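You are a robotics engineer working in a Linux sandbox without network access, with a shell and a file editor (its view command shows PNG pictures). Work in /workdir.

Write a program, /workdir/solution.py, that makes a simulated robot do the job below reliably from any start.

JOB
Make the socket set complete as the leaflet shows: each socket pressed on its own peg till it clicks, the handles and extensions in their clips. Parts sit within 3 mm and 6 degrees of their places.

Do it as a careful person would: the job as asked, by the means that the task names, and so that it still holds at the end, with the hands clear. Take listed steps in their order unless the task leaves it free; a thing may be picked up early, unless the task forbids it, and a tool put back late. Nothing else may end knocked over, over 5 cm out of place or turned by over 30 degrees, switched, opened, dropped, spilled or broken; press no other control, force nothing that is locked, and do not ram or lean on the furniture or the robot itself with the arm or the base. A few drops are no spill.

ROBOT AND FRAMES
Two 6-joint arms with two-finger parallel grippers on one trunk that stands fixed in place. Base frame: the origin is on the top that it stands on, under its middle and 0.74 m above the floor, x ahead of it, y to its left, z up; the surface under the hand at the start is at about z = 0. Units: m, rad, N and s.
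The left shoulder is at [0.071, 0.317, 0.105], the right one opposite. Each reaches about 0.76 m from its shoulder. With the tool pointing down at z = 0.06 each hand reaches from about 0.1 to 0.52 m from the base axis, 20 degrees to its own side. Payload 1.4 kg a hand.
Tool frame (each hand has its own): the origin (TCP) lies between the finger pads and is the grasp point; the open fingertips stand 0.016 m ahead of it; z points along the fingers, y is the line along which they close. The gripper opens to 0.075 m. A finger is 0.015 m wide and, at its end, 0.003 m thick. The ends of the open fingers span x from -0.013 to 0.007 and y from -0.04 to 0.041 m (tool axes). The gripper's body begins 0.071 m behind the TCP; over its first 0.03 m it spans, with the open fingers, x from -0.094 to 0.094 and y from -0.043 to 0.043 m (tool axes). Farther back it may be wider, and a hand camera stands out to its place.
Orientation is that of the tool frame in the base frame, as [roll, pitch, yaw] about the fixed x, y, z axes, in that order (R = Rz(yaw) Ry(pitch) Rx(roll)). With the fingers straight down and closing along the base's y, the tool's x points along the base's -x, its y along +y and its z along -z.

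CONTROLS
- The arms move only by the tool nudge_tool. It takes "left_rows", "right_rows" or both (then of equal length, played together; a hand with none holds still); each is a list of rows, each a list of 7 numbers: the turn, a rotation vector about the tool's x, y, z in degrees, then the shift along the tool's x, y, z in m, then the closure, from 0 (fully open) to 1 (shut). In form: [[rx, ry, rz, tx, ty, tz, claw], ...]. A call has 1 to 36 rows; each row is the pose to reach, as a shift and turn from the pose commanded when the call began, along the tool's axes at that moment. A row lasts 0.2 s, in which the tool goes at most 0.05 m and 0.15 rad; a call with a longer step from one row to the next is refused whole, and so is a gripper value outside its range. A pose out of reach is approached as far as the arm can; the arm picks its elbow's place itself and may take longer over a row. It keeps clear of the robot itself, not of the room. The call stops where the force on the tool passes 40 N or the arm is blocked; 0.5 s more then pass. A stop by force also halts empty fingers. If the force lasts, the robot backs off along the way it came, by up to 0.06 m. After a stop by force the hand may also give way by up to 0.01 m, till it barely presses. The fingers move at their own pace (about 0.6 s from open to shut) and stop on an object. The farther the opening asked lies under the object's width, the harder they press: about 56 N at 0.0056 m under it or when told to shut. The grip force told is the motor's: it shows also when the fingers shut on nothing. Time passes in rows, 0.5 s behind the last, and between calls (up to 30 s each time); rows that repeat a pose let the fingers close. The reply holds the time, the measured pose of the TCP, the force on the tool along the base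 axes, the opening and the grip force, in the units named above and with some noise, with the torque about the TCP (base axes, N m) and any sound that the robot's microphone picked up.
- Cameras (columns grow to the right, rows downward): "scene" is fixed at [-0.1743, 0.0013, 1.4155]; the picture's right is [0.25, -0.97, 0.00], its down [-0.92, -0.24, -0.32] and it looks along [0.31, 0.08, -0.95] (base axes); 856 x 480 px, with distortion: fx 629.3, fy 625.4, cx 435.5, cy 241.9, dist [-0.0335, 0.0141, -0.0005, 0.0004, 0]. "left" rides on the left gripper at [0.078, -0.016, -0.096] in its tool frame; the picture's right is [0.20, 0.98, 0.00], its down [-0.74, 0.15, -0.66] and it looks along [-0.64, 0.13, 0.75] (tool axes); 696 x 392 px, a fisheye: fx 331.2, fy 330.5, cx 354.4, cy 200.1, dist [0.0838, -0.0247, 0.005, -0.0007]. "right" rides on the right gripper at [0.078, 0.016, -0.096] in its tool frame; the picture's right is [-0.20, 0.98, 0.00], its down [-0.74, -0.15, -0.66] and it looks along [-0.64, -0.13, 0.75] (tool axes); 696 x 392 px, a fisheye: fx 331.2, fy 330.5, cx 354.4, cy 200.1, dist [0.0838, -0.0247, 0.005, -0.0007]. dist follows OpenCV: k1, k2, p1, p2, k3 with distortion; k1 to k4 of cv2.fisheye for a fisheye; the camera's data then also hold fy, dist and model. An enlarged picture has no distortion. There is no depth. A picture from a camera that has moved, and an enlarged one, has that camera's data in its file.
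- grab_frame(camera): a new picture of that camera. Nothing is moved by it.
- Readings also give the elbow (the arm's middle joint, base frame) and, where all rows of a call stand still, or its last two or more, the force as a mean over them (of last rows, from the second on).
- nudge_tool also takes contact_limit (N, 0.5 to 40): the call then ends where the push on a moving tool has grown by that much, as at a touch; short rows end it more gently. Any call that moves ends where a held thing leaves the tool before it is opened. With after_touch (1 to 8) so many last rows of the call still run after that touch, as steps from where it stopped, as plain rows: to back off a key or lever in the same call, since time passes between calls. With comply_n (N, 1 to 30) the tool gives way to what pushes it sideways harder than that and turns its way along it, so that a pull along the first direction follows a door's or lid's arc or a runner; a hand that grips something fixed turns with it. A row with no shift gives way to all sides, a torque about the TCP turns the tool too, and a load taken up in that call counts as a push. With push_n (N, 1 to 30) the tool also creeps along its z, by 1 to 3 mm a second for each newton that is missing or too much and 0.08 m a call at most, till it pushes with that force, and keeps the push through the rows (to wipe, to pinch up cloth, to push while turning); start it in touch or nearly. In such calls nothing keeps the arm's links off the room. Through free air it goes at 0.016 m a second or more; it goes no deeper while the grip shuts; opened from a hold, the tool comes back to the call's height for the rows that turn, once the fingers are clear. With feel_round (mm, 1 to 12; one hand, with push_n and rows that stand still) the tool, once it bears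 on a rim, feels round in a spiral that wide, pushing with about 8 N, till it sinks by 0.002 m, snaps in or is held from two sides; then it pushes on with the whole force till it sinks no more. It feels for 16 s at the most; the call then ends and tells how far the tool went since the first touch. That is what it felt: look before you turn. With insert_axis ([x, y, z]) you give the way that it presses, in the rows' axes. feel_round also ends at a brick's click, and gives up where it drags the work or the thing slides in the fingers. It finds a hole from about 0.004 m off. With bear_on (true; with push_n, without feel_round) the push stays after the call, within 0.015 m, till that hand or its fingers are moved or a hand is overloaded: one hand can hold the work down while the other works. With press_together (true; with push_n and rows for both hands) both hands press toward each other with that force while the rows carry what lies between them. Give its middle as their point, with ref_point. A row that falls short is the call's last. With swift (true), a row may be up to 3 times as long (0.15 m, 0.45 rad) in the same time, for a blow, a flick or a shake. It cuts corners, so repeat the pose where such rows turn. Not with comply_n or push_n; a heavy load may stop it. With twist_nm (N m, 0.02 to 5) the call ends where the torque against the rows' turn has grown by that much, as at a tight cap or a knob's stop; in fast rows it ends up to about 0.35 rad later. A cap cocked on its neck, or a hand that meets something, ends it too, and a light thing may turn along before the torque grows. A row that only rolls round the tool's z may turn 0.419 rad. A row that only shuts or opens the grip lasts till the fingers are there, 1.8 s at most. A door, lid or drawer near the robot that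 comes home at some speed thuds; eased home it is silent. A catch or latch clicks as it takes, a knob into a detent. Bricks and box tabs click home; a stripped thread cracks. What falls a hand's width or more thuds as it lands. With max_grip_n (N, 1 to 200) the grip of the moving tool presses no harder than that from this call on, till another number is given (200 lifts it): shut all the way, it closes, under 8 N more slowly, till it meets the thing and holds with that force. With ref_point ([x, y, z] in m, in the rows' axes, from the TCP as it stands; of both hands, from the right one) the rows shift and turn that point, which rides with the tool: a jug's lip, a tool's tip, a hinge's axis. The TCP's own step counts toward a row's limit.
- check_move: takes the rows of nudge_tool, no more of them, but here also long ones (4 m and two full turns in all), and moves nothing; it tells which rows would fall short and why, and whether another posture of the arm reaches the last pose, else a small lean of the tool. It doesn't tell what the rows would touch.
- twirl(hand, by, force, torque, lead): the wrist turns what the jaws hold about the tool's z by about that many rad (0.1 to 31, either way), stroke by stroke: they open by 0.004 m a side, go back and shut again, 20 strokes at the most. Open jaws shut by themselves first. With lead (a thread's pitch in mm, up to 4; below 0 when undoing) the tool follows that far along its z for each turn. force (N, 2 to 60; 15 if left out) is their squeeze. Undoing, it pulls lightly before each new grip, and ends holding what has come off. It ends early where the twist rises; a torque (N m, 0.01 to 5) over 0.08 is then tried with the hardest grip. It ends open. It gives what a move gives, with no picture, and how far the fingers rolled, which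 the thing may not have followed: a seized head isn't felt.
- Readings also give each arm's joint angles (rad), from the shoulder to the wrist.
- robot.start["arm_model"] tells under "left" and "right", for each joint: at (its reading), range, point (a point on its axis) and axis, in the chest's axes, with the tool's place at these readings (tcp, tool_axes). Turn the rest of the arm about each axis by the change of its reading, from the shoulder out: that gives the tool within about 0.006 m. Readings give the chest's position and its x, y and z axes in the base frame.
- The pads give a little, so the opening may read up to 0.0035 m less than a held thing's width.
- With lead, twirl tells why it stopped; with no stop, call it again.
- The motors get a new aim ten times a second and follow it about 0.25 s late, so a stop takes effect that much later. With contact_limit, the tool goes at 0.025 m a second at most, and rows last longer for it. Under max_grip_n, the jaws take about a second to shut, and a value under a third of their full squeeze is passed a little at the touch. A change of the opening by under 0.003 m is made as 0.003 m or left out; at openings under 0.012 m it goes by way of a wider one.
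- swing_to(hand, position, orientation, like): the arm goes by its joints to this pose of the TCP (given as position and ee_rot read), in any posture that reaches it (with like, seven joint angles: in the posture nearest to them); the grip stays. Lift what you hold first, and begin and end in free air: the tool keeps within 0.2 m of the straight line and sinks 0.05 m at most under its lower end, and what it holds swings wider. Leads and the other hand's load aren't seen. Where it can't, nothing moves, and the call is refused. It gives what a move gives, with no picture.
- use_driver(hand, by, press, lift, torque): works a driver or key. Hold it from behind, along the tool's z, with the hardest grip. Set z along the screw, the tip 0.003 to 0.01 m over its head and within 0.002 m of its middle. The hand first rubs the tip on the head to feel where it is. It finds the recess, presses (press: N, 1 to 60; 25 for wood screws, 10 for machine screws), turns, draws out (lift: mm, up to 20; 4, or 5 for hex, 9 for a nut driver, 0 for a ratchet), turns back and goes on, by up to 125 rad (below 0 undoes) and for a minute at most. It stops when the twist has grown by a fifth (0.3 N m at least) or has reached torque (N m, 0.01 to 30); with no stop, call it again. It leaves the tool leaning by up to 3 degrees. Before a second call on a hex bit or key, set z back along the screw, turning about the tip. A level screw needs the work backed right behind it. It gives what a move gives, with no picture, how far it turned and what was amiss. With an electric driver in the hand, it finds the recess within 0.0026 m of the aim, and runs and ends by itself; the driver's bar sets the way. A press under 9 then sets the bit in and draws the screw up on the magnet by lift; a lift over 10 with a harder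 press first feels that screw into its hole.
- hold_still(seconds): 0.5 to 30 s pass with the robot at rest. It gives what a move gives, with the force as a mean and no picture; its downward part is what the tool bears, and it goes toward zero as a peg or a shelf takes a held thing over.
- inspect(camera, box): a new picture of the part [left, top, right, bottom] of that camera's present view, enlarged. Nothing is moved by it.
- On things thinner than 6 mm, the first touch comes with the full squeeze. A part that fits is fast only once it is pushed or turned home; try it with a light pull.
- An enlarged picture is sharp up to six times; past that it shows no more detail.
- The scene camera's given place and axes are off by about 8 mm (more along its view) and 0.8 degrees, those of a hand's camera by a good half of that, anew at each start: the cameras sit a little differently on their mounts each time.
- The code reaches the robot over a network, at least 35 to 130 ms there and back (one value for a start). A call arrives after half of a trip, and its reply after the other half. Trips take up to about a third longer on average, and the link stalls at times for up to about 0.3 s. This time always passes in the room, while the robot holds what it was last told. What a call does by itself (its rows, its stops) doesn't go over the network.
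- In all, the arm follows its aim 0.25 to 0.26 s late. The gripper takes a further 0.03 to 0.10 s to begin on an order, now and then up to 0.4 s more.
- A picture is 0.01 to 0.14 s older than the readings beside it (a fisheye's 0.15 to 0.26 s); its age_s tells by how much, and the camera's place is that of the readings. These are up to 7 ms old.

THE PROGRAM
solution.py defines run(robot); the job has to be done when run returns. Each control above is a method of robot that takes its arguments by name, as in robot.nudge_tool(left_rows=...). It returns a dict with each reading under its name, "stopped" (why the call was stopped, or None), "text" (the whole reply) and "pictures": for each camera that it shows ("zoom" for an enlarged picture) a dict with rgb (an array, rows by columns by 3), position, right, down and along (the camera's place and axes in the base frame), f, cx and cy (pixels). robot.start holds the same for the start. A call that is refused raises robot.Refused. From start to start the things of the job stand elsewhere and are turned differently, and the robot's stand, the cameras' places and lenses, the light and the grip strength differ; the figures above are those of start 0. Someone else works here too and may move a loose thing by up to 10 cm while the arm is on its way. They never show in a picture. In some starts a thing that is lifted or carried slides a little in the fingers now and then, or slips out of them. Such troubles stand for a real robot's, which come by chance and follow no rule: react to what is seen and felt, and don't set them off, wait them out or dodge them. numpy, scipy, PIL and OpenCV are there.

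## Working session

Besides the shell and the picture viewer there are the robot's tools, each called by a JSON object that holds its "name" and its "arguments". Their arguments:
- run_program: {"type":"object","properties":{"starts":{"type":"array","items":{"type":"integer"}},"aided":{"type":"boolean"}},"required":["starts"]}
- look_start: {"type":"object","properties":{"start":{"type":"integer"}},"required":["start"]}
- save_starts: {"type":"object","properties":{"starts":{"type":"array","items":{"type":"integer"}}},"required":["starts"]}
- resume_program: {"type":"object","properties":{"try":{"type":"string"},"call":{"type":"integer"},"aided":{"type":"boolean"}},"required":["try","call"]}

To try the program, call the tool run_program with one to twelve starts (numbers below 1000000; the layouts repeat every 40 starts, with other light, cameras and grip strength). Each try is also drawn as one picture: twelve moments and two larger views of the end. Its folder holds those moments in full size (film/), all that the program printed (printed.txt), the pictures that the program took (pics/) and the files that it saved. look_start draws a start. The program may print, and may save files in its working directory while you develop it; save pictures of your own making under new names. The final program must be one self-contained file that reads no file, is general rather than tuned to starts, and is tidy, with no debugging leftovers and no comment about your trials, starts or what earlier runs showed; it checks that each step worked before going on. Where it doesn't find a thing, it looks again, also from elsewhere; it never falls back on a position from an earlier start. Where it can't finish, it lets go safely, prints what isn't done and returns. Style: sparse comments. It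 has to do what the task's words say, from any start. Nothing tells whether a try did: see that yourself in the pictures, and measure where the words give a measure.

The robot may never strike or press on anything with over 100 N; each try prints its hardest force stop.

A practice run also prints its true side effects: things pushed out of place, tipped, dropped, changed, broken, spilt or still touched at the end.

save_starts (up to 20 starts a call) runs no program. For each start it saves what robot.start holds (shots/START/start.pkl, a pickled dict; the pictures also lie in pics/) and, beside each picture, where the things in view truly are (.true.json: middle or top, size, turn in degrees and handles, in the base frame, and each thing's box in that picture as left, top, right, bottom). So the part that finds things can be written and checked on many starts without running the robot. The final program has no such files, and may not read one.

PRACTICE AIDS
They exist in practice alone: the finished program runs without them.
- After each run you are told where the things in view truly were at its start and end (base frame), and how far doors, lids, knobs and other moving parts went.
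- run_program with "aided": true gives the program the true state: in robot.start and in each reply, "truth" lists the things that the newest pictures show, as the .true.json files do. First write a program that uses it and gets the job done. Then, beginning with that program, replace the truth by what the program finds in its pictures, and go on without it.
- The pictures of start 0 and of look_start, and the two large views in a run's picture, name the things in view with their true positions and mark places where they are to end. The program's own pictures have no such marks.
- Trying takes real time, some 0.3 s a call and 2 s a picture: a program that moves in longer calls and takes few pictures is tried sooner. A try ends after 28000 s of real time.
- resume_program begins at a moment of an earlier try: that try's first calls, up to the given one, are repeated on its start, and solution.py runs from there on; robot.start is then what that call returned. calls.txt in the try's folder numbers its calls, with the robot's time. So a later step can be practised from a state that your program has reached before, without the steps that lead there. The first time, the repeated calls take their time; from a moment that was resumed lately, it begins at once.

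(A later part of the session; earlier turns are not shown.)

```bash
cd /workdir && ls && wc -l src/*.py && cat src/i_job.py
```

```text
bak
bk.sh
dev
ev.sh
mk.sh
nt.sh
pics
runs
shots
solution.py
src
start0
tmp
  113 src/a_geom.py
  131 src/b_model.py
  238 src/c_vision.py
  196 src/d_parts.py
  217 src/e_arm.py
  256 src/f_world.py
  175 src/g_plan.py
  201 src/h_look.py
  248 src/i_job.py
 1775 total
# ---------------------------------------------------------------- the job

def aligned(actual, wanted, along):
    """The smallest motion that brings a part's axis, and the point so far along it, to where they are wanted."""
    swing = np.cross(actual[:3, 2], wanted[:3, 2])
    return shift(at(wanted, Z * along)) @ turn(swing) @ shift(-at(actual, Z * along))


class Job(Lookout):
    def spot(self, part, view):
        """Corrects the part's pose from a close view."""
        self.mark_others(part, [view])
        score, pose = polish(part, part.pose, [view], strict=False)
        ends = 0
        if isinstance(part, Tool):
            ends, slid = slide_along(part, pose, view)
            pose = slid if ends > 0.25 else pose
        note('spot', part.name, score, ends, (pose - part.pose)[:3, 3] / MM)
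        if score < 0.3:
            part.lose()
            raise Trouble(f'the {part.name} is no longer where it was')
        part.pose = pose

    def pick(self, part, leg):
        arm, grip = leg.arm, inv(part.pose) @ leg.source
        self.travel(arm, arm.joints_for(hovering(arm, leg.source)), leg.grasp.width + TAKING_SPARE)
        self.spot(part, arm.look())
        compare(self, part, part.pose)
        arm.settle(hovering(arm, part.pose @ grip, 10 * MM), Z * TIP, 2 * MM, 3)
        arm.line(part.pose @ grip, learn=False)
        arm.set_opening(0)
        width = arm.reading('gripper_width')
        hold = inv(arm.pose) @ part.pose
        note('  width', arm.hand, (width - leg.grasp.width) / MM, (inv(leg.grasp.hold) @ hold)[:3, 3] / MM, twist(leg.grasp.hold)[3:] / DEG)
        if abs(width + 1.2 * MM - leg.grasp.width) > 4 * MM:
            arm.set_opening(leg.grasp.width + TAKING_SPARE)
            part.lose(fallen=True)
            raise Trouble(f'missed the {part.name}')
        centred = hold.copy()
        centred[1, 2:] = 0, 0
        arm.held, arm.width = part, width
        arm.hold = aligned(hold, centred, at(inv(hold), Z * TIP)[2]) @ hold
        arm.line(hovering(arm, arm.pose))

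    def measure_hold(self, arm):
        """Fits the held socket to an enlarged picture."""
        part = arm.held
        pixels = arm.lens.image_of(apply(inv(arm.mount) @ arm.hold, part_surface(part)))
        view = arm.look(np.r_[np.maximum(pixels.min(0) - 15, 0), np.minimum(pixels.max(0) + 15, arm.lens.size)])
        fits = []
        for slide in (0, -6 * MM, 6 * MM, -12 * MM):
            start = view.tool @ arm.hold @ shift(Z * slide)
            fits.append(fit_part(part, view, start, view.tool @ shift(Z * 0.008), [3 * MM, 1.5 * MM, 2 * MM, 0.01, 0.012, 0.01]))
            if fits[-1].share > 0.6:
                break
        fit = max(fits, key=lambda fit: fit.share)
        hold = inv(view.tool) @ fit.pose
        note('  hold', len(fits), fit.inliers, fit.share, twist(hold @ inv(arm.hold))[3:] / DEG, (hold - arm.hold)[:3, 3] / MM)
        if fit.share < 0.36:
            raise Trouble(f'the {part.name} has shifted in the fingers')
        arm.hold = hold

    def sight_part(self, arm):
        """The held part's pose, by sight of the holder."""
        view = arm.look()
        self.sight_holder(arm, view)
        compare(self, arm.held, view.tool @ arm.hold)
        return view.tool @ arm.hold

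    def lower(self, arm):
        """Lines the held part up over its mount and lowers it; gives the tool's pose with the part at home."""
        part = arm.held
        home = self.world.home(part)
        arm.line(raised(aligned(arm.pose @ arm.hold, home, part.datum) @ arm.pose, part.clearance + 5 * MM))
        goal = aligned(self.sight_part(arm), home, part.datum) @ arm.pose
        arm.settle(raised(goal, part.clearance), at(arm.hold, Z * part.datum), 1.2 * MM, 6)
        arm.clicked = False
        arm.line(goal, step=0.004, learn=False)
        note('  down', (at(arm.pose @ arm.hold, Z * part.datum) - at(goal @ arm.hold, Z * part.datum)) / MM, arm.reading('ft_force'))
        return goal

    def misjudgement(self, arm):
        """If the held socket stands on top of its peg, how much farther from the camera it is than was thought."""
        view = arm.look()
        fit = self.fit_holder(arm, view, self.world.holder, loose=False)
        tool = self.world.holder @ inv(fit.pose) @ view.tool if fit else view.tool
        foot = at(tool, arm.hold[:3, 3])
        sight = unit(foot - at(tool, arm.mount[:3, 3]))
        offset = foot - self.world.home(arm.held)[:3, 3]
        passing = offset - sight * (offset[:2] @ sight[:2]) / (sight[:2] @ sight[:2])
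        farther = (PEG_TOP - PLATE - offset[2]) / sight[2]
        note('  foot', offset / MM, 'passing', passing / MM, 'farther', farther / MM, (offset + farther * sight)[:2] / MM, sight)
        return None if passing[2] < 8.5 * MM and offset[2] < 10 * MM else np.clip(farther, -4 * MM, 4 * MM)

    def press(self, arm, goal):
        """Pushes the held socket down ever harder, until it clicks or leans."""
        foot, aim = arm.hold[:3, 3], arm.aim
        for force in (10, 16, 21):
            if arm.clicked:
                break
            arm.push(aim, foot, force)
            miss = at(arm.pose, foot) - at(goal, foot)
            note('  push', force, miss / MM, arm.reading('ft_force'))
            if miss[2] > 7.5 * MM or norm(miss[:2]) > 4 * MM:
                break
        if arm.aim_known:
            arm.send([aim] * 2)

    def release(self, arm, spare):
        arm.set_opening(arm.reading('gripper_width') + spare + 1.5 * MM)
        arm.held = None
        arm.line(hovering(arm, arm.pose))

    def seat_socket(self, arm):
        """The picture leaves a held socket's distance a little open; a touch on top of the peg tells it."""
        part, farther = arm.held, 0.0
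        for dither in np.array([0, 0, 0, -2, 2, -3.5, 3.5]) * MM:
            self.measure_hold(arm)
            seen = arm.hold
            arm.hold = shift(unit(seen[:3, 3] - arm.mount[:3, 3]) * (farther + dither)) @ seen
            goal = self.lower(arm)
            error = None if arm.clicked else self.misjudgement(arm)
            if error is None:
                self.press(arm, goal)
            else:
                farther = np.clip(farther + 0.7 * (dither + error), -6 * MM, 6 * MM)
            if arm.clicked:
                part.pose, part.seated = self.world.home(part), True
                self.release(arm, LEAVING_SPARE)
                return
            arm.line(raised(goal, 30 * MM))
            arm.hold = seen
        raise Trouble(f'the {part.name} does not click home')

    def seat_tool(self, arm):
        """Lays the tool in its clips and rubs it to and fro, so that it drops between the end stops."""
        part = arm.held
        goal = self.lower(arm)
        axis, point = self.world.home(part)[:3, 2], at(arm.hold, Z * part.datum)
        for slide in (5 * MM, -5 * MM, 0):
            height = (at(arm.pose, point) - at(goal, point))[2]
            arm.line(shift(axis * slide + Z * (height - 3 * MM * bool(slide))) @ goal, step=0.002, learn=False)
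            note('  rub', (at(arm.pose, point) - at(goal, point)) / MM, arm.reading('ft_force'))
        part.pose = self.world.home(part)
        self.release(arm, LEAVING_SPARE)
        self.check_tool(arm, part)

    def check_tool(self, arm, part):
        """Looks from the side whether a tool lies level between its end stops."""
        home = self.world.home(part)
        axis = apply(home, np.outer(np.linspace(-0.01, part.length + 0.01, 7), Z))
        joints, quality = self.view_choices(arm, axis)
        sight = unit(at(arm.pose_for(joints), arm.mount[:3, 3]) - axis[3])
        merit = quality.min(1) + quality.mean(1) - abs(sight @ home[:3, 2]) - 2 * abs(sight[:, 2] - 0.75)
        self.travel(arm, joints[merit.argmax()], 5 * MM)
        view = arm.look()
        self.sight_holder(arm, view)
        slides = np.arange(-14, 15) * MM
        poses = self.world.holder @ [part.lodged(slide) for slide in slides]
        scores = agreement(part, poses, [view], strict=False)
        best = scores.argmax()
        part.pose, part.seated = poses[best], abs(slides[best]) < END_PLAY
        note('  check', scores[best], slides[best] / MM)
        compare(self, part, part.pose)
        if scores[best] < 0.3:
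            part.lose(fallen=True)

    def set_down(self, arm, rest):
        part = arm.held
        goal = aligned(arm.pose @ arm.hold, rest, part.length / 2) @ arm.pose
        arm.settle(raised(goal, 8 * MM), Z * TIP, 3 * MM, 2)
        arm.line(raised(goal, -2.5 * MM), learn=False)
        part.pose = shift(rest[:3, 3] * [1, 1, 0]) if rest[2, 2] > 0.7 else rest
        self.release(arm, TAKING_SPARE)

    def carry(self, leg):
        part, arm = leg.part, leg.arm
        self.pick(part, leg)
        self.travel(arm, arm.joints_for(hovering(arm, leg.target)))
        if leg.rest is not None:
            self.set_down(arm, leg.rest)
        elif isinstance(part, Socket):
            self.seat_socket(arm)
        else:
            self.seat_tool(arm)

    def put_back(self, arm):
        """Sets the held part down, by choice where it came from."""
        part = arm.held
        grasp = Grasp(arm.hold, arm.width, 0.0)
        places = [part.pose, *resting_places(self.world, part, present_stance(part)[0], self.rng, 12)]
        choices = [approaches(self.world, arm, part, place, [grasp], TAKING_SPARE) for place in places]
        k = np.argmax([merits[0] + 4 * self.rng.random() + 3 * (i == 0) for i, (merits, _) in enumerate(choices)])
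        if choices[k][0][0] == -np.inf:
            raise Trouble(f'no place to set the {part.name} down')
        self.travel(arm, arm.joints_for(hovering(arm, choices[k][1][0])))
        self.set_down(arm, places[k])
        part.fallen = True

    def recover(self):
        """Gets the hands clear and empty after a setback."""
        for arm in self.arms:
            self.get_clear(arm)
            for _ in range(3):
                if arm.held:
                    with suppress(Trouble):
                        self.put_back(arm)
                    self.get_clear(arm)

    def put_home(self, part):
        setbacks = 0
        for _ in range(12):
            if part.seated or setbacks > 5:
                break
            try:
                if part.pose is None and not self.find(part):
                    break
                leg = plan_leg(self.world, part, self.rng, whim=min(setbacks, 4))
                if leg.part is None:
                    note('NO WAY', part.name, part.middle / MM)
                    break
                note('LEG', leg.part.name, leg.arm.hand, leg.merit, 'home' if leg.rest is None else 'rest')
                self.carry(leg)
            except Trouble as trouble:
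                setbacks += 1
                note('TROUBLE', str(trouble))
                self.recover()
        checkpoint(self, part.name)

    def complete(self):
        self.draw_in()
        self.find_holder()
        for arm in self.arms:
            self.calibrate(arm)
        self.survey()
        checkpoint(self, 'survey')
        for _ in range(3):
            for part in self.world.parts:
                self.put_home(part)
            for part in self.world.parts:
                if isinstance(part, Tool) and part.seated:
                    self.check_tool(min(self.arms, key=lambda arm: norm(arm.base[:3, 3] - part.middle)), part)
            if all(part.seated for part in self.world.parts):
                break

    def withdraw(self):
        for arm in self.arms:
            self.travel(arm, arm.parking)
```

```bash
cd /workdir && cat src/e_arm.py src/b_model.py
```

```text
# ---------------------------------------------------------------- an arm

FULL_OPENING = 75 * MM


class Arm:
    """Moves one arm in true poses, making up for its friction and for the errors of its readings."""
    FRICTION = np.array([9, 15, 16, 12, 12, 13]) * 1e-3
    STIFFNESS = np.array([60, 60, 45, 14, 14, 14])
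    PLAY = np.array([3.2, 1.4, 1.1, 2.6, 3.6, 6.2]) * 1e-3
    # Spread of the errors: twist of the base, joint offsets, twist of the camera's mount.
    SPREAD = np.array([25, 25, 8, 20, 20, 25, 5, 20, 20, 70, 30, 60, 2, 2, 7, 6, 6, 6]) * 1e-3
    REPEATABILITY = np.array([0.5, 0.5, 0.5, 2.7, 2.7, 2.7]) * 1e-3

    def __init__(self, robot, hand):
        self.robot, self.hand, self.reply = robot, hand, robot.start
        self.side = 1 if hand == 'left' else -1
        model = robot.start['arm_model'][hand]
        self.read_base = shift(np.add([*model['point'][0][:2], model['point'][1][2]], robot.start['chest position']))
        self.read_mount = inv(self.read_pose()) @ camera_pose(robot.start['pictures'][hand])
        self.lens = View(robot.start['pictures'][hand])
        self.gain = np.ones(3, np.float32)
        self.errors = np.zeros(len(self.SPREAD))
        self.sightings = []
        self.refused = []
        self.aim, self.aim_known = self.joints, False
        self.edges = np.array([-self.FRICTION, self.FRICTION])
        self.opening = FULL_OPENING
        self.held = None
        self.hold = None
        self.width = 0.0
        self.clicked = False

    def reading(self, name):
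        return self.reply[f'{self.hand}_{name}']

    def read_pose(self):
        T = shift(self.reading('position'))
        T[:3, :3] = Rotation.from_euler('xyz', self.reading('ee_rot')).as_matrix()
        return T

    @property
    def joints(self):
        return inverse(inv(self.read_base) @ self.read_pose())

    @property
    def base(self):
        return self.read_base @ untwist(self.errors[:6])

    @property
    def mount(self):
        return self.read_mount @ untwist(self.errors[12:])

    @property
    def pose(self):
        return self.pose_for(self.with_play(self.joints))

    @property
    def parking(self):
        return inverse(downward([0.16, 0, 0.05], 0, 0.06)) - self.errors[6:12]

    def with_play(self, q):
        return q + self.PLAY * np.tanh((q - self.aim) / 0.003)

    def pose_for(self, q):
        return self.base @ forward(q + self.errors[6:12])

    def joints_for(self, T):
        return inverse(inv(self.base) @ T) - self.errors[6:12]

    def reaches(self, T, room=0.05):
        q = self.joints_for(T)
        return np.minimum(joint_room(q), joint_room(q + self.errors[6:12])) > room

    # -- seeing

    def look(self, box=None):
        if box is None:
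            view = View(self.robot.grab_frame(camera=self.hand)['pictures'][self.hand])
        else:
            view = View(self.robot.inspect(camera=self.hand, box=[int(b) for b in box])['pictures']['zoom'])
        view.joints = self.with_play(inverse(inv(self.read_base) @ view.read_pose @ inv(self.read_mount)))
        view.opening = self.reading('gripper_width')
        return self.place_view(view)

    def place_view(self, view):
        view.tool = self.pose_for(view.joints)
        view.pose = view.tool @ self.mount
        view.gain = self.gain
        view.codes = view.backdrop = np.where(hand_cover(view), -1, colour_codes(view.smooth(0.6)))
        return view

    def calibrate(self, q, camera, information):
        """Adds a measured camera pose and fits the arm's errors to all of them."""
        covariance = inv(information + np.eye(6)) + np.diag(self.REPEATABILITY ** 2)
        self.sightings.append((q, camera, np.linalg.cholesky(inv(covariance)).T))
        joints, cameras, weights = map(np.array, zip(*self.sightings))

        def misses(e):
            tools = self.read_base @ untwist(e[:6]) @ forward(joints + e[6:12])
            miss = twist(inv(tools) @ cameras @ inv(self.read_mount @ untwist(e[12:])))
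            return np.r_[(weights @ miss[..., None]).ravel(), e / self.SPREAD]

        self.errors = least_squares(misses, self.errors, loss='huber', f_scale=2.5, x_scale=self.SPREAD).x

    # -- moving

    def command(self, control, **arguments):
        try:
            self.reply = getattr(self.robot, control)(**arguments)
        except self.robot.Refused as refusal:
            raise Trouble(f'the {self.hand} arm refused a move: {refusal}') from None
        self.clicked |= any('snap' in line or 'click' in line for line in self.reply['text'].splitlines() if 'heard' in line)
        if self.held and self.reading('gripper_width') < self.width - 4 * MM or 'left the tool' in (self.reply['stopped'] or ''):
            self.aim, self.aim_known = self.joints, False
            part, self.held = self.held, None
            if part:
                part.pose = self.pose @ self.hold
                part.lose(fallen=True)
            raise Trouble(f'something slipped out of the {self.hand} hand')

    def resync(self, rise=0.0):
        """Commands an absolute pose, for when the commanded pose is not known."""
        T = shift(Z * rise) @ self.read_pose()
        self.command('swing_to', hand=self.hand, position=T[:3, 3].tolist(), like=self.reading('joint angles'),
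                     orientation=Rotation.from_matrix(T[:3, :3]).as_euler('xyz').tolist())
        self.aim, self.aim_known = inverse(inv(self.read_base) @ T), not self.reply['stopped']

    def send(self, aims, opening=None):
        """Plays joint aims as rows, split so that no row and no call is too long."""
        self.opening = self.opening if opening is None else opening
        rows = [self.aim]
        for aim in np.clip(aims, LOWEST + 0.002, HIGHEST - 0.002):
            step = twist(inv(forward(rows[-1])) @ forward(aim))
            count = int(max(norm(step[:3]) / 0.04, norm(step[3:]) / 0.125)) + 1
            rows.extend(np.linspace(rows[-1], aim, count + 1)[1:])
        for first in range(1, len(rows), 36):
            chunk = np.array(rows[first:first + 36])
            moves = twist(inv(forward(self.aim)) @ forward(chunk))
            table = np.c_[moves[:, 3:] / DEG, moves[:, :3], np.full(len(chunk), 1 - self.opening / FULL_OPENING)]
            self.command('nudge_tool', **{f'{self.hand}_rows': table.tolist()})
            self.aim = chunk[-1]
            guarded = "robot's body" in self.reply['text']
            if guarded:
                self.refused.append(chunk[abs(chunk - self.joints).max(1).argmin()])
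            if guarded or self.reply['stopped'] or abs(self.joints - self.aim).max() > 0.2:
                self.aim, self.aim_known = self.joints, False
                raise Trouble(f'the {self.hand} arm stopped: {self.reply["stopped"] or "short of its aim"}')

    def yielding(self, q, point, force):
        """How far the joints give way to a force on a point of the tool."""
        frames = joint_frames(q)
        point = at(frames[-1], point)
        torques = [frame[:3, :3] @ axis @ np.cross(point - frame[:3, 3], force) for frame, axis in zip(frames, AXES)]
        return np.array(torques) / self.STIFFNESS

    def sag(self, q):
        if self.held is None:
            return np.zeros(6)
        return self.yielding(q, at(self.hold, Z * self.held.balance), -Z * self.held.weight)

    def follow(self, path, opening=None, learn=True):
        """Leads each joint by its friction and its load, so that the arm itself passes through the path."""
        aims, rest, lead = [], self.with_play(self.joints), np.zeros(6)
        ahead = self.aim - rest + self.sag(rest)
        for q in path:
            moving = abs(q - rest) > 0.002
            lead = np.where(moving, np.sign(q - rest), lead)
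            rest = np.where(moving, q, rest)
            ahead = np.where(lead, np.where(lead > 0, self.edges[1], self.edges[0]) + lead * self.PLAY, ahead)
            aims.append(rest + ahead - self.sag(q))
        self.send(aims + aims[-1:], opening)
        if learn:
            lag = np.clip(rest + lead * self.PLAY - self.joints, -0.02, 0.02)
            self.edges += 0.5 * lag * np.array([lead < 0, lead > 0])

    def line(self, goal, step=0.015, learn=True):
        """Moves the tool along a straight line."""
        start = self.pose
        move = twist(inv(start) @ goal)
        count = int(max(norm(move[:3]) / step, norm(move[3:]) / 0.08)) + 1
        parts = np.r_[np.arange(1, count), count - 0.3, count] / count
        path = self.joints_for(start @ untwist(np.outer(parts, move)))
        if np.isnan(path).any() or joint_room(path[-1]) < 0:
            raise Trouble(f'a pose is out of reach for the {self.hand} arm')
        self.follow(path, learn=learn)

    def settle(self, goal, point, tolerance, tries=5):
        """Repeats the move until a point of the tool is near enough to where the goal has it."""
        for _ in range(tries):
            self.line(goal)
            miss = at(self.pose, point) - at(goal, point)
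            note('     in', miss / MM)
            if norm(miss * [1, 1, 0.6]) < tolerance:
                break

    def swing(self, waypoints, opening=None):
        """Moves joint by joint through the waypoints."""
        path = [self.joints]
        for q in waypoints:
            span = max(abs(q - path[-1]).max() / 0.08, norm((forward(q) - forward(path[-1]))[:3, 3]) / 0.03)
            count = int(span) + 1
            path.extend(path[-1] + np.outer(np.r_[np.arange(1, count), count - 0.3, count] / count, q - path[-1]))
        self.follow(path[1:], opening)

    def push(self, aim, point, force):
        """Presses a point of the tool straight down, by aiming past where the arm rests."""
        try:
            self.send([aim + self.yielding(self.joints, point, -Z * force)] * 2)
        except Trouble:
            if self.held is None or not self.clicked:
                raise

    def set_opening(self, opening):
        self.send([self.aim] * 3, opening)


# ---------------------------------------------------------------- the set

COLOURS = dict(red=(190, 45, 40), orange=(215, 120, 40), yellow=(210, 180, 60), green=(55, 140, 70),
               teal=(55, 160, 155), blue=(45, 90, 175), purple=(115, 70, 155), pink=(205, 130, 155),
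               brown=(115, 72, 45), white=(205, 208, 205), black=(28, 28, 28), grey=(115, 122, 128),
               plate=(62, 65, 66), steel=(165, 172, 178), rim=(35, 65, 115), table=(135, 95, 85))
# How the parts' surfaces look, from deep shade to full light.
SHADES = dict(red=[(42, 2, 1), (115, 8, 3), (205, 55, 45)], orange=[(72, 32, 1), (160, 72, 3), (220, 120, 40)],
              yellow=[(62, 46, 1), (155, 120, 4), (210, 180, 65)], green=[(8, 42, 17), (20, 100, 40), (55, 145, 70)],
              teal=[(10, 42, 42), (24, 100, 100), (55, 165, 160)], blue=[(4, 20, 48), (10, 48, 112), (45, 92, 180)],
              purple=[(32, 15, 36), (68, 34, 78), (115, 70, 155)], pink=[(88, 45, 58), (160, 86, 112), (210, 135, 160)],
              brown=[(30, 13, 3), (72, 33, 9), (100, 55, 22)], white=[(96, 91, 88), (150, 146, 142), (225, 225, 222)],
              grey=[(42, 42, 44), (70, 71, 75), (108, 113, 118)], black=[(2, 2, 2), (19, 13, 12), (40, 39, 39)],
              steel=[(92, 94, 98), (150, 155, 160), (255, 255, 255)],
              metal=[(14, 15, 16), (60, 65, 70), (140, 145, 150), (255, 255, 255)],
              red_grip=[(55, 3, 2), (150, 15, 10), (205, 60, 52), (180, 72, 64), (135, 42, 37), (105, 22, 21)],
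              yellow_grip=[(80, 60, 2), (165, 130, 5), (218, 182, 65), (200, 175, 110), (150, 122, 48)])
HOLDER_HALF = np.array([185, 112]) * MM
PLATE = 12 * MM
RIM_TOP, RIM_WIDTH = 16 * MM, 3.7 * MM
PEG_RADIUS = 6 * MM
PEG_TOP = 25 * MM
END_PLAY = 2.5 * MM
TALLEST = 80 * MM
LEAFLET_SIZE = np.array([0.42, 0.297])
LEAFLET_LEAN = 60 * DEG
LYING = about(Y, np.pi / 2) @ about(Z, np.pi)


@dataclass(eq=False)
class Part:
    """A solid of revolution about its own z axis, as (from, to, radius, colour) sections."""
    name: str
    sections: list
    home: np.ndarray
    pose: np.ndarray = None
    seated: bool = False
    fallen: bool = False
    last_seen: np.ndarray = None

    @property
    def length(self):
        return self.sections[-1][1]

    @property
    def radius(self):
        return max(section[2] for section in self.sections)

    @property
    def weights(self):
        return np.array([(z1 - z0) * np.pi * r * r * (1.5e4 if 'grip' in str(colour) else 5e4) for z0, z1, r, colour in self.sections])

    @property
    def weight(self):
        return self.weights.sum()

    @property
    def balance(self):
        return np.average([(z0 + z1) / 2 for z0, z1, *_ in self.sections], weights=self.weights)

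    def radius_at(self, z):
        return next(r for _, z1, r, _ in self.sections if z <= z1)

    @property
    def middle(self):
        return at(self.pose, Z * self.length / 2)

    @property
    def toppled(self):
        return isinstance(self, Socket) and self.pose[2, 2] < 0.7

    def lose(self, fallen=False):
        self.last_seen, self.pose, self.seated = self.middle, None, False
        self.fallen |= fallen


class Socket(Part):
    def __init__(self, colour, size, u, v, deep=False):
        height = 66 if deep else 42 if size >= 24 else 38
        top = 0.665 * size + 1
        foot = min(max(top, 11), 15)
        body = 'black' if deep else 'steel'
        sections = [(0, 20, foot, body), (20, height - 14, top, body),
                    (height - 14, height - 2.8, top + 0.12, colour), (height - 2.8, height, top, body)]
        super().__init__(f'{"deep " if deep else ""}{colour} socket', [(a * MM, b * MM, r * MM, c) for a, b, r, c in sections],
                         shift([u * MM, v * MM, PLATE]))
        self.colour, self.deep, self.top_radius = colour, deep, top * MM
        self.rest, self.key = np.eye(4), self.sections[2]
        self.on_its_side, self.upside_down = shift(Z * self.radius) @ LYING, shift(Z * self.length) @ about(X, np.pi)
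        self.datum, self.clearance = 0.0, 17 * MM
        self.mounts = [(self.home[:3, 3], np.array([PEG_RADIUS, PEG_TOP - PLATE]))]


class Tool(Part):
    """Borders are where its leading colour ends, as (direction, corners of the profile)."""

    def __init__(self, name, sections, home, pitch, clips, grips, borders):
        super().__init__(name, [(a * MM, b * MM, r * MM, c) for a, b, r, c in sections], shift(np.r_[home, 30.5] * MM) @ LYING)
        self.clips, self.grips = np.array(clips) * MM, np.array(grips) * MM
        self.borders = [(way, np.array(corners) * MM) for way, corners in borders]
        self.datum, self.clearance = self.clips.mean(), 14 * MM
        self.key = self.sections[self.sections[0][3] == 'steel']
        self.rest = shift(Z * self.sections[0][2]) @ about(Y, pitch * DEG) @ LYING
        self.mounts = [(at(self.home, Z * z) - Z * 7.5 * MM, np.array([4 * MM, self.radius_at(z) + 4.7 * MM, 12 * MM])) for z in self.clips]
        self.mounts += [(at(self.home, Z * z) - Z * 10.5 * MM, np.array([1.5, 8, 8]) * MM) for z in (-3.3 * MM, self.length + 3.3 * MM)]

    def lodged(self, slide):
        """Its pose in the holder's frame when slid so far from home, riding up on an end stop if that is too far."""
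        end, clip = (self.length, self.clips[0]) if slide > 0 else (0, self.clips[1])
        lift = (self.radius_at(end) - 2.5 * MM) * (abs(slide) > END_PLAY) * (self.radius_at(end) < 0.015 or 0.4)
        return self.home @ shift(Z * clip) @ about(Y, lift / (end - clip)) @ shift(Z * (slide - clip))


def make_parts():
    """All parts in the leaflet's order, with their homes in the holder's frame."""
    back_row = zip(('red', 'orange', 'yellow', 'green', 'teal', 'blue', 'purple', 'pink'),
                   (32, 30, 27, 24, 22, 19, 17, 15), (-150.6, -96.75, -46.15, 0.45, 43.7, 83.7, 120.3, 154.4))
    front_row = zip(('brown', 'white', 'black', 'grey', 'red', 'yellow', 'green', 'blue'),
                    (14, 13, 12, 10, 21, 19, 17, 13), (np.arange(8) - 3.5) * 43.33)
    return ([Socket(colour, size, u, 78) for colour, size, u in back_row]
            + [Socket(colour, size, u, 14, deep=u > 0) for colour, size, u in front_row]
            + [Tool('ratchet handle', [(0, 98, 12.7, 'red_grip'), (98, 194, 7.5, 'steel'), (194, 230, 18, None)],
                    (-170.3, -38), 0.7, (30, 170), (122,), [(1, [(93, 11.8), (98.3, 8)])]),
               Tool('short extension', [(0, 20, 11, 'steel'), (20, 76, 8, 'steel'), (76, 90, 6.4, 'steel')],
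                    (78.9, -38), 3.0, (27.5, 61), (42, 44, 46), [(-1, [(0, 10.5)]), (1, [(90, 6.4)])]),
               Tool('spinner handle', [(0, 80, 13, 'yellow_grip'), (80, 146, 8, 'steel'), (146, 160, 6.4, 'steel')],
                    (7.8, -84), 0.0, (25, 124.5), (62,), [(1, [(77, 13), (84, 8)])]),
               Tool('long extension', [(0, 20, 11, 'steel'), (20, 146, 8, 'steel'), (146, 160, 6.4, 'steel')],
                    (-168.2, -84), 1.7, (35, 125), (54, 64, 94, 106), [(-1, [(0, 10.5)]), (1, [(160, 6.4)])])])
```

```bash
cd /workdir && cat src/a_geom.py src/h_look.py
```

```text
"""Completes the socket set with both arms, guided by the hand cameras.

Poses are 4x4 matrices. Each arm is calibrated against the printed holder, so that both work in the holder's world.
"""
from contextlib import suppress
from dataclasses import dataclass
from functools import cache

import cv2
import numpy as np
from scipy.optimize import least_squares
from scipy.spatial.transform import Rotation

MM = 1e-3
DEG = np.pi / 180
X, Y, Z = np.eye(3)
inv = np.linalg.inv
norm = np.linalg.norm


class Trouble(Exception):
    """A step did not work; the part in hand, if any, is still to be dealt with."""


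# ---------------------------------------------------------------- poses and kinematics

def shift(p):
    p = np.asarray(p, float)
    T = np.zeros(p.shape[:-1] + (4, 4)) + np.eye(4)
    T[..., :3, 3] = p
    return T


def turn(v):
    v = np.asarray(v, float)
    T = shift(0 * v)
    T[..., :3, :3] = Rotation.from_rotvec(v.reshape(-1, 3)).as_matrix().reshape(v.shape + (3,))
    return T


def about(axis, angle):
    return turn(np.multiply.outer(angle, axis))


def untwist(v):
    return shift(v[..., :3]) @ turn(v[..., 3:])


def twist(T):
    v = Rotation.from_matrix(T[..., :3, :3].reshape(-1, 3, 3)).as_rotvec()
    return np.concatenate([T[..., :3, 3], v.reshape(T.shape[:-2] + (3,))], -1)


def apply(T, points):
    return np.asarray(points, float) @ T[..., :3, :3].swapaxes(-1, -2) + T[..., None, :3, 3]


def at(T, point):
    return T[..., :3, :3] @ np.asarray(point, float) + T[..., :3, 3]


def unit(v):
    return v / (norm(v, axis=-1, keepdims=True) + 1e-12)


def grid(*axes):
    return np.stack(np.meshgrid(*axes, indexing='ij'), -1).reshape(-1, len(axes))


def downward(p, yaw, tilt):
    """Tool pose at p with the fingers down, tilted towards the heading yaw."""
    return shift(p) @ about(Z, yaw) @ about(Y, np.pi - tilt)


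LINKS = np.array([[0, 0, 0], [0.02, 0, 0], [0, 0, 0.264], [-0.06, 0, 0.245], [0, 0, 0.074], [0, 0, 0]])
AXES = (Z, Y, Y, Y, X, Z)
WRIST_TO_TCP = np.array([0.044, 0, 0.1663])
LOWEST = np.array([-2.583, -1.536, 0.035, -1.536, -1.536, -2.059])
HIGHEST = np.array([2.583, 2.059, 3.054, 1.536, 1.536, 2.059])


def joint_frames(q):
    frames = [np.eye(4)]
    for j in range(6):
        frames.append(frames[-1] @ shift(LINKS[j]) @ about(AXES[j], q[..., j]))
    return frames[1:] + [frames[-1] @ shift(WRIST_TO_TCP)]


def forward(q):
    return joint_frames(q)[-1]


def inverse(T):
    """Joint angles for tool poses in the arm's own frame; NaN where out of reach."""
    wrist = at(T, -WRIST_TO_TCP)
    q1 = np.arctan2(wrist[..., 1], wrist[..., 0])
    M = about(Z, -q1) @ T
    pitch = np.arctan2(M[..., 0, 2], M[..., 2, 2]) % (2 * np.pi)
    x = norm(wrist[..., :2], axis=-1) - LINKS[1, 0] - LINKS[4, 2] * np.sin(pitch)
    z = wrist[..., 2] - LINKS[4, 2] * np.cos(pitch)
    upper, fore = norm(LINKS[2:4], axis=1)
    cosine = (x * x + z * z - upper ** 2 - fore ** 2) / (2 * upper * fore)
    bend = np.arccos(np.where(abs(cosine) < 0.98, cosine, np.nan))
    q2 = np.arctan2(x, z) - np.arctan2(fore * np.sin(bend), upper + fore * np.cos(bend))
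    q3 = bend + np.arctan2(-LINKS[3, 0], LINKS[3, 2])
    q5 = -np.arcsin(np.clip(M[..., 1, 2], -1, 1))
    return np.stack([q1, q2, q3, pitch - q2 - q3, q5, np.arctan2(M[..., 1, 0], M[..., 1, 1])], -1)


def joint_room(q):
    return np.nan_to_num(np.minimum(q - LOWEST, HIGHEST - q).min(-1), nan=-1.0)


# ---------------------------------------------------------------- looking around

class Lookout:
    """Chooses views, keeps the arms calibrated and finds things."""

    def __init__(self, robot):
        self.robot = robot
        self.arms = [Arm(robot, 'left'), Arm(robot, 'right')]
        self.world = World(self.arms)
        self.rng = np.random.default_rng(0)
        self.views = []

    def travel(self, arm, goal, opening=None):
        opening = arm.opening if opening is None else opening
        for other in self.arms:
            if other is not arm and abs(other.joints - other.parking).max() > 0.1:
                other.swing(self.world.route(other, other.parking, other.opening, self.rng))
                other.aim_known = False
        if not arm.aim_known:
            arm.resync()
        arm.swing(self.world.route(arm, goal, opening, self.rng), opening)

    def get_clear(self, arm):
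        """Lifts a hand that has been stopped, step by step along the freest of the ways that lead up."""
        for _ in range(6):
            pose = arm.pose
            if pose[2, 3] > 0.07 and self.world.slack(arm, arm.joints[None], arm.opening)[0] > 6 * MM:
                return
            ways = unit(np.vstack([Z, Z + self.rng.normal(0, 0.8, (80, 3))]))
            ways = ways[arm.reaches(shift(0.025 * ways) @ pose, 0.0)]
            if len(ways):
                room = sum(self.world.slack(arm, arm.joints_for(shift(step * ways) @ pose), arm.opening).clip(max=0.01)
                           for step in (0.008, 0.025))
                with suppress(Trouble):
                    arm.line(shift(0.025 * ways[np.argmax(room + 0.03 * ways[:, 2])]) @ pose, learn=False)

    def draw_in(self):
        for arm in self.arms:
            arm.resync(rise=0.01)
            goal = arm.parking
            arm.swing([np.r_[arm.joints[0], goal[1:5], arm.joints[5]], goal], opening=5 * MM)

    def view_choices(self, arm, points, count=2500):
        """Random joint poses, and how well each of them shows each point."""
        r, bearing, z, yaw, tilt = self.rng.uniform([0.11, -1.9, 0.115, -1.8, -0.15], [0.45, 1.9, 0.19, 1.8, 0.5], (count, 5)).T
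        places = arm.base[:3, 3] * [1, 1, 0] + np.c_[r * np.cos(bearing), r * np.sin(bearing), z]
        tools = downward(places, bearing + yaw, tilt) @ about(X, self.rng.normal(0, 0.1, count))
        tools = tools[arm.reaches(tools, 0.08) & (places[:, 0] > 0.09)]
        tools = tools[self.world.slack(arm, arm.joints_for(tools), 5 * MM, wary=True) > 0.02]
        local = apply(inv(tools @ arm.mount), points)
        rays = at(tools, arm.mount[:3, 3])[:, None] - points
        distance, slant = norm(rays, axis=-1), np.arccos(unit(rays)[..., 2])
        pixels = arm.lens.image_of(local)
        tip = arm.lens.image_of(at(inv(arm.mount), Z * 0.016))
        behind_fingers = pixels[..., 1] > tip[1] - 25 + 0.5 * np.maximum(abs(pixels[..., 0] - tip[0]) - 30, 0)
        visible = arm.lens.inside(pixels, 18) & ~behind_fingers & ~self.world.hidden(at(tools, arm.mount[:3, 3]), points)
        quality = visible * np.clip((0.42 - distance) / 0.17, 0, 1)
        return arm.joints_for(tools), quality * np.clip(np.minimum(slant - 0.2, 1.1 - slant) / 0.2, 0, 1)

    def tour(self, arm, stops):
        """Visits the joint poses, nearest first, and yields a picture from each."""
        stops = list(stops)
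        while stops:
            stop = stops.pop(np.argmin([norm((q - arm.joints) * [2, 1, 1, 1, 1, 1]) for q in stops]))
            try:
                self.travel(arm, stop, 5 * MM)
            except Trouble as trouble:
                note('TOUR', str(trouble))
                for stopped in self.arms:
                    self.get_clear(stopped)
                continue
            view = arm.look()
            self.views.append((arm, view))
            yield view

    def mark_others(self, part, views):
        """Strikes the holder, the leaflet and the other parts from the views' backdrops."""
        world = self.world
        solids = [solid for other in world.parts if other is not part and other.pose is not None for solid in part_solids(other, other.pose)]
        solids += tiles(world.holder, -HOLDER_HALF, HOLDER_HALF, [0, RIM_TOP])
        solids += tiles(world.leaflet @ about(X, LEAFLET_LEAN), LEAFLET_SIZE * [-0.5, 0], LEAFLET_SIZE * [0.5, 0.5], [0])
        for view in views:
            view.backdrop = np.where(silhouette(view, solids, 2), -1, view.codes)

    def fit_holder(self, arm, view, start, loose):
        poses = {part: view.tool @ arm.hold if part is arm.held else part.pose for part in self.world.parts}
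        solids = [solid for part, pose in poses.items() if pose is not None for solid in part_solids(part, pose)]
        spread, reaches = ((0.03, 0.1), (20, 12, 8, 5, 3, 2, 2)) if loose else ((0.003, 0.012), (8, 5, 3, 2))
        fit = fit_edges(view, lambda T: holder_edges(self.world.parts, at(inv(T), view.eye)), start, view.tool,
                        np.repeat(spread, 3), reaches, silhouette(view, solids, 3) | (view.codes < 0))
        note('   holder', loose, fit.inliers, fit.share, (inv(view.tool) @ fit.pose @ inv(start) @ view.tool)[:3, 3] / MM)
        return fit if fit.inliers > (300 if loose else 60) and fit.share > 0.45 else None

    def sight_holder(self, arm, view, search=False):
        """Corrects the view's pose by the holder's print, and the arm's calibration with it."""
        world = self.world
        start = search_holder(view, world.parts, world.holder, 0.07, 10 * DEG) if search else world.holder
        fit = self.fit_holder(arm, view, start, search)
        if fit is None:
            return False
        view.pose = world.holder @ inv(fit.pose) @ view.pose
        view.tool = view.pose @ inv(arm.mount)
        arm.calibrate(view.joints, view.pose, fit.information)
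        return True

    def find_holder(self):
        """Turns each hand towards the table's middle, and takes the holder's place from the better view of it."""
        world = self.world
        for swing in (0.7, 1.05, 0.3):
            found = []
            for arm in self.arms:
                arm.swing([arm.parking - np.eye(6)[0] * arm.side * swing])
                view = arm.look()
                arm.swing([arm.parking])
                guess = search_holder(view, world.parts, shift(X * 0.3) @ about(Z, -np.pi / 2), 0.36, 20 * DEG)
                fit = self.fit_holder(arm, view, guess, loose=True)
                if fit:
                    level = shift(view.eye) @ turn(np.cross(fit.pose[:3, 2], Z)) @ shift(-view.eye) @ fit.pose
                    found.append((fit.inliers, shift(level[:3, 3] * [1, 1, 0]) @ about(Z, np.arctan2(level[1, 0], level[0, 0]))))
                    note('FOUND', arm.hand, fit.inliers, level[:3, 3] / MM)
            if found:
                world.holder = max(found, key=lambda item: item[0])[1]
                world.table_middle = world.holder[:3, 3]
                return
        raise Trouble('the holder is not to be found')

    def calibrate(self, arm, count=10):
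        spots = apply(self.world.holder, grid(np.linspace(-0.16, 0.16, 7), np.linspace(-0.085, 0.085, 4), [0]))
        for batch in (1, 2, count - 3, 3, 3):
            if len(arm.sightings) > count - 3:
                return
            joints, quality = self.view_choices(arm, spots)
            shown = quality.mean(1)
            keep = shown > (0.55 if batch > 1 else 0.8) * shown.max()
            joints, shown = joints[keep], shown[keep]
            taken = [q for q, _, _ in arm.sightings]
            stops = []
            for _ in range(batch):
                novelty = np.min([norm((joints - q) * [1, 1.5, 1.5, 2, 2, 0.8], axis=1) for q in taken + stops] or [shown], 0)
                stops.append(joints[novelty.argmax()])
            for view in self.tour(arm, stops):
                if not self.sight_holder(arm, view, search=len(arm.sightings) < 4):
                    self.sight_holder(arm, view, search=True)
        if len(arm.sightings) < count / 2:
            raise Trouble(f'the {arm.hand} hand cannot make out the holder')

    def scan(self, spots):
        """Takes views that together show each spot from more than one side."""
        cells = np.unique(np.round(spots / 0.03), axis=0) * 0.03 + Z * 0.02
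        need = np.full(len(cells), 2.0)
        views = []
        for arm in sorted(self.arms, key=lambda a: -abs(a.joints - a.parking).max()):
            own = cells[:, 1] * arm.side > -0.05
            if need[own].sum() < 3:
                continue
            joints, quality = self.view_choices(arm, cells)
            stops = []
            while len(joints):
                gain = np.minimum(quality, need)[:, own].sum(1)
                best = gain.argmax()
                if gain[best] < min(6, 0.12 * len(cells)):
                    break
                stops.append(joints[best])
                need = np.maximum(need - quality[best], 0)
                quality[norm(joints - joints[best], axis=1) < 0.5] = 0
            for view in self.tour(arm, stops):
                self.sight_holder(arm, view)
                views.append(view)
        return views

    def survey(self):
        world = self.world
        world.leaflet = search_leaflet([view for _, view in self.views], world.holder)
        spots = world.free_spots()
        self.scan(spots[(abs(spots[:, :2] - [0.295, world.table_middle[1]]) < [0.255, 0.54]).all(1)])
        for arm in self.arms:
            arm.gain = white_balance([view for a, view in self.views if a is arm], world.holder)
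        views = [arm.place_view(view) for arm, view in self.views]
        for part in sorted(world.parts, key=lambda p: (-p.length, -p.radius)):
            self.identify(part, views, world.free_spots())

    def identify(self, part, views, spots):
        self.mark_others(part, views)
        found = locate(part, views, spots, part.fallen, count=2) if len(spots) else []
        note('  identify', part.name, [f[0] * 10 for f in found])
        part.pose = found[0][1] if found and found[0][0] > 0.45 else None
        return part.pose is not None

    def find(self, part):
        """Looks for a part in widening circles."""
        views = []
        for radius in (0.13, 0.26, 2.0):
            spots = self.world.free_spots()
            if part.last_seen is not None:
                spots = spots[norm((spots - part.last_seen)[:, :2], axis=1) < radius + part.length / 3]
            views += self.scan(spots)
            if self.identify(part, views, spots):
                return True
        return False
```

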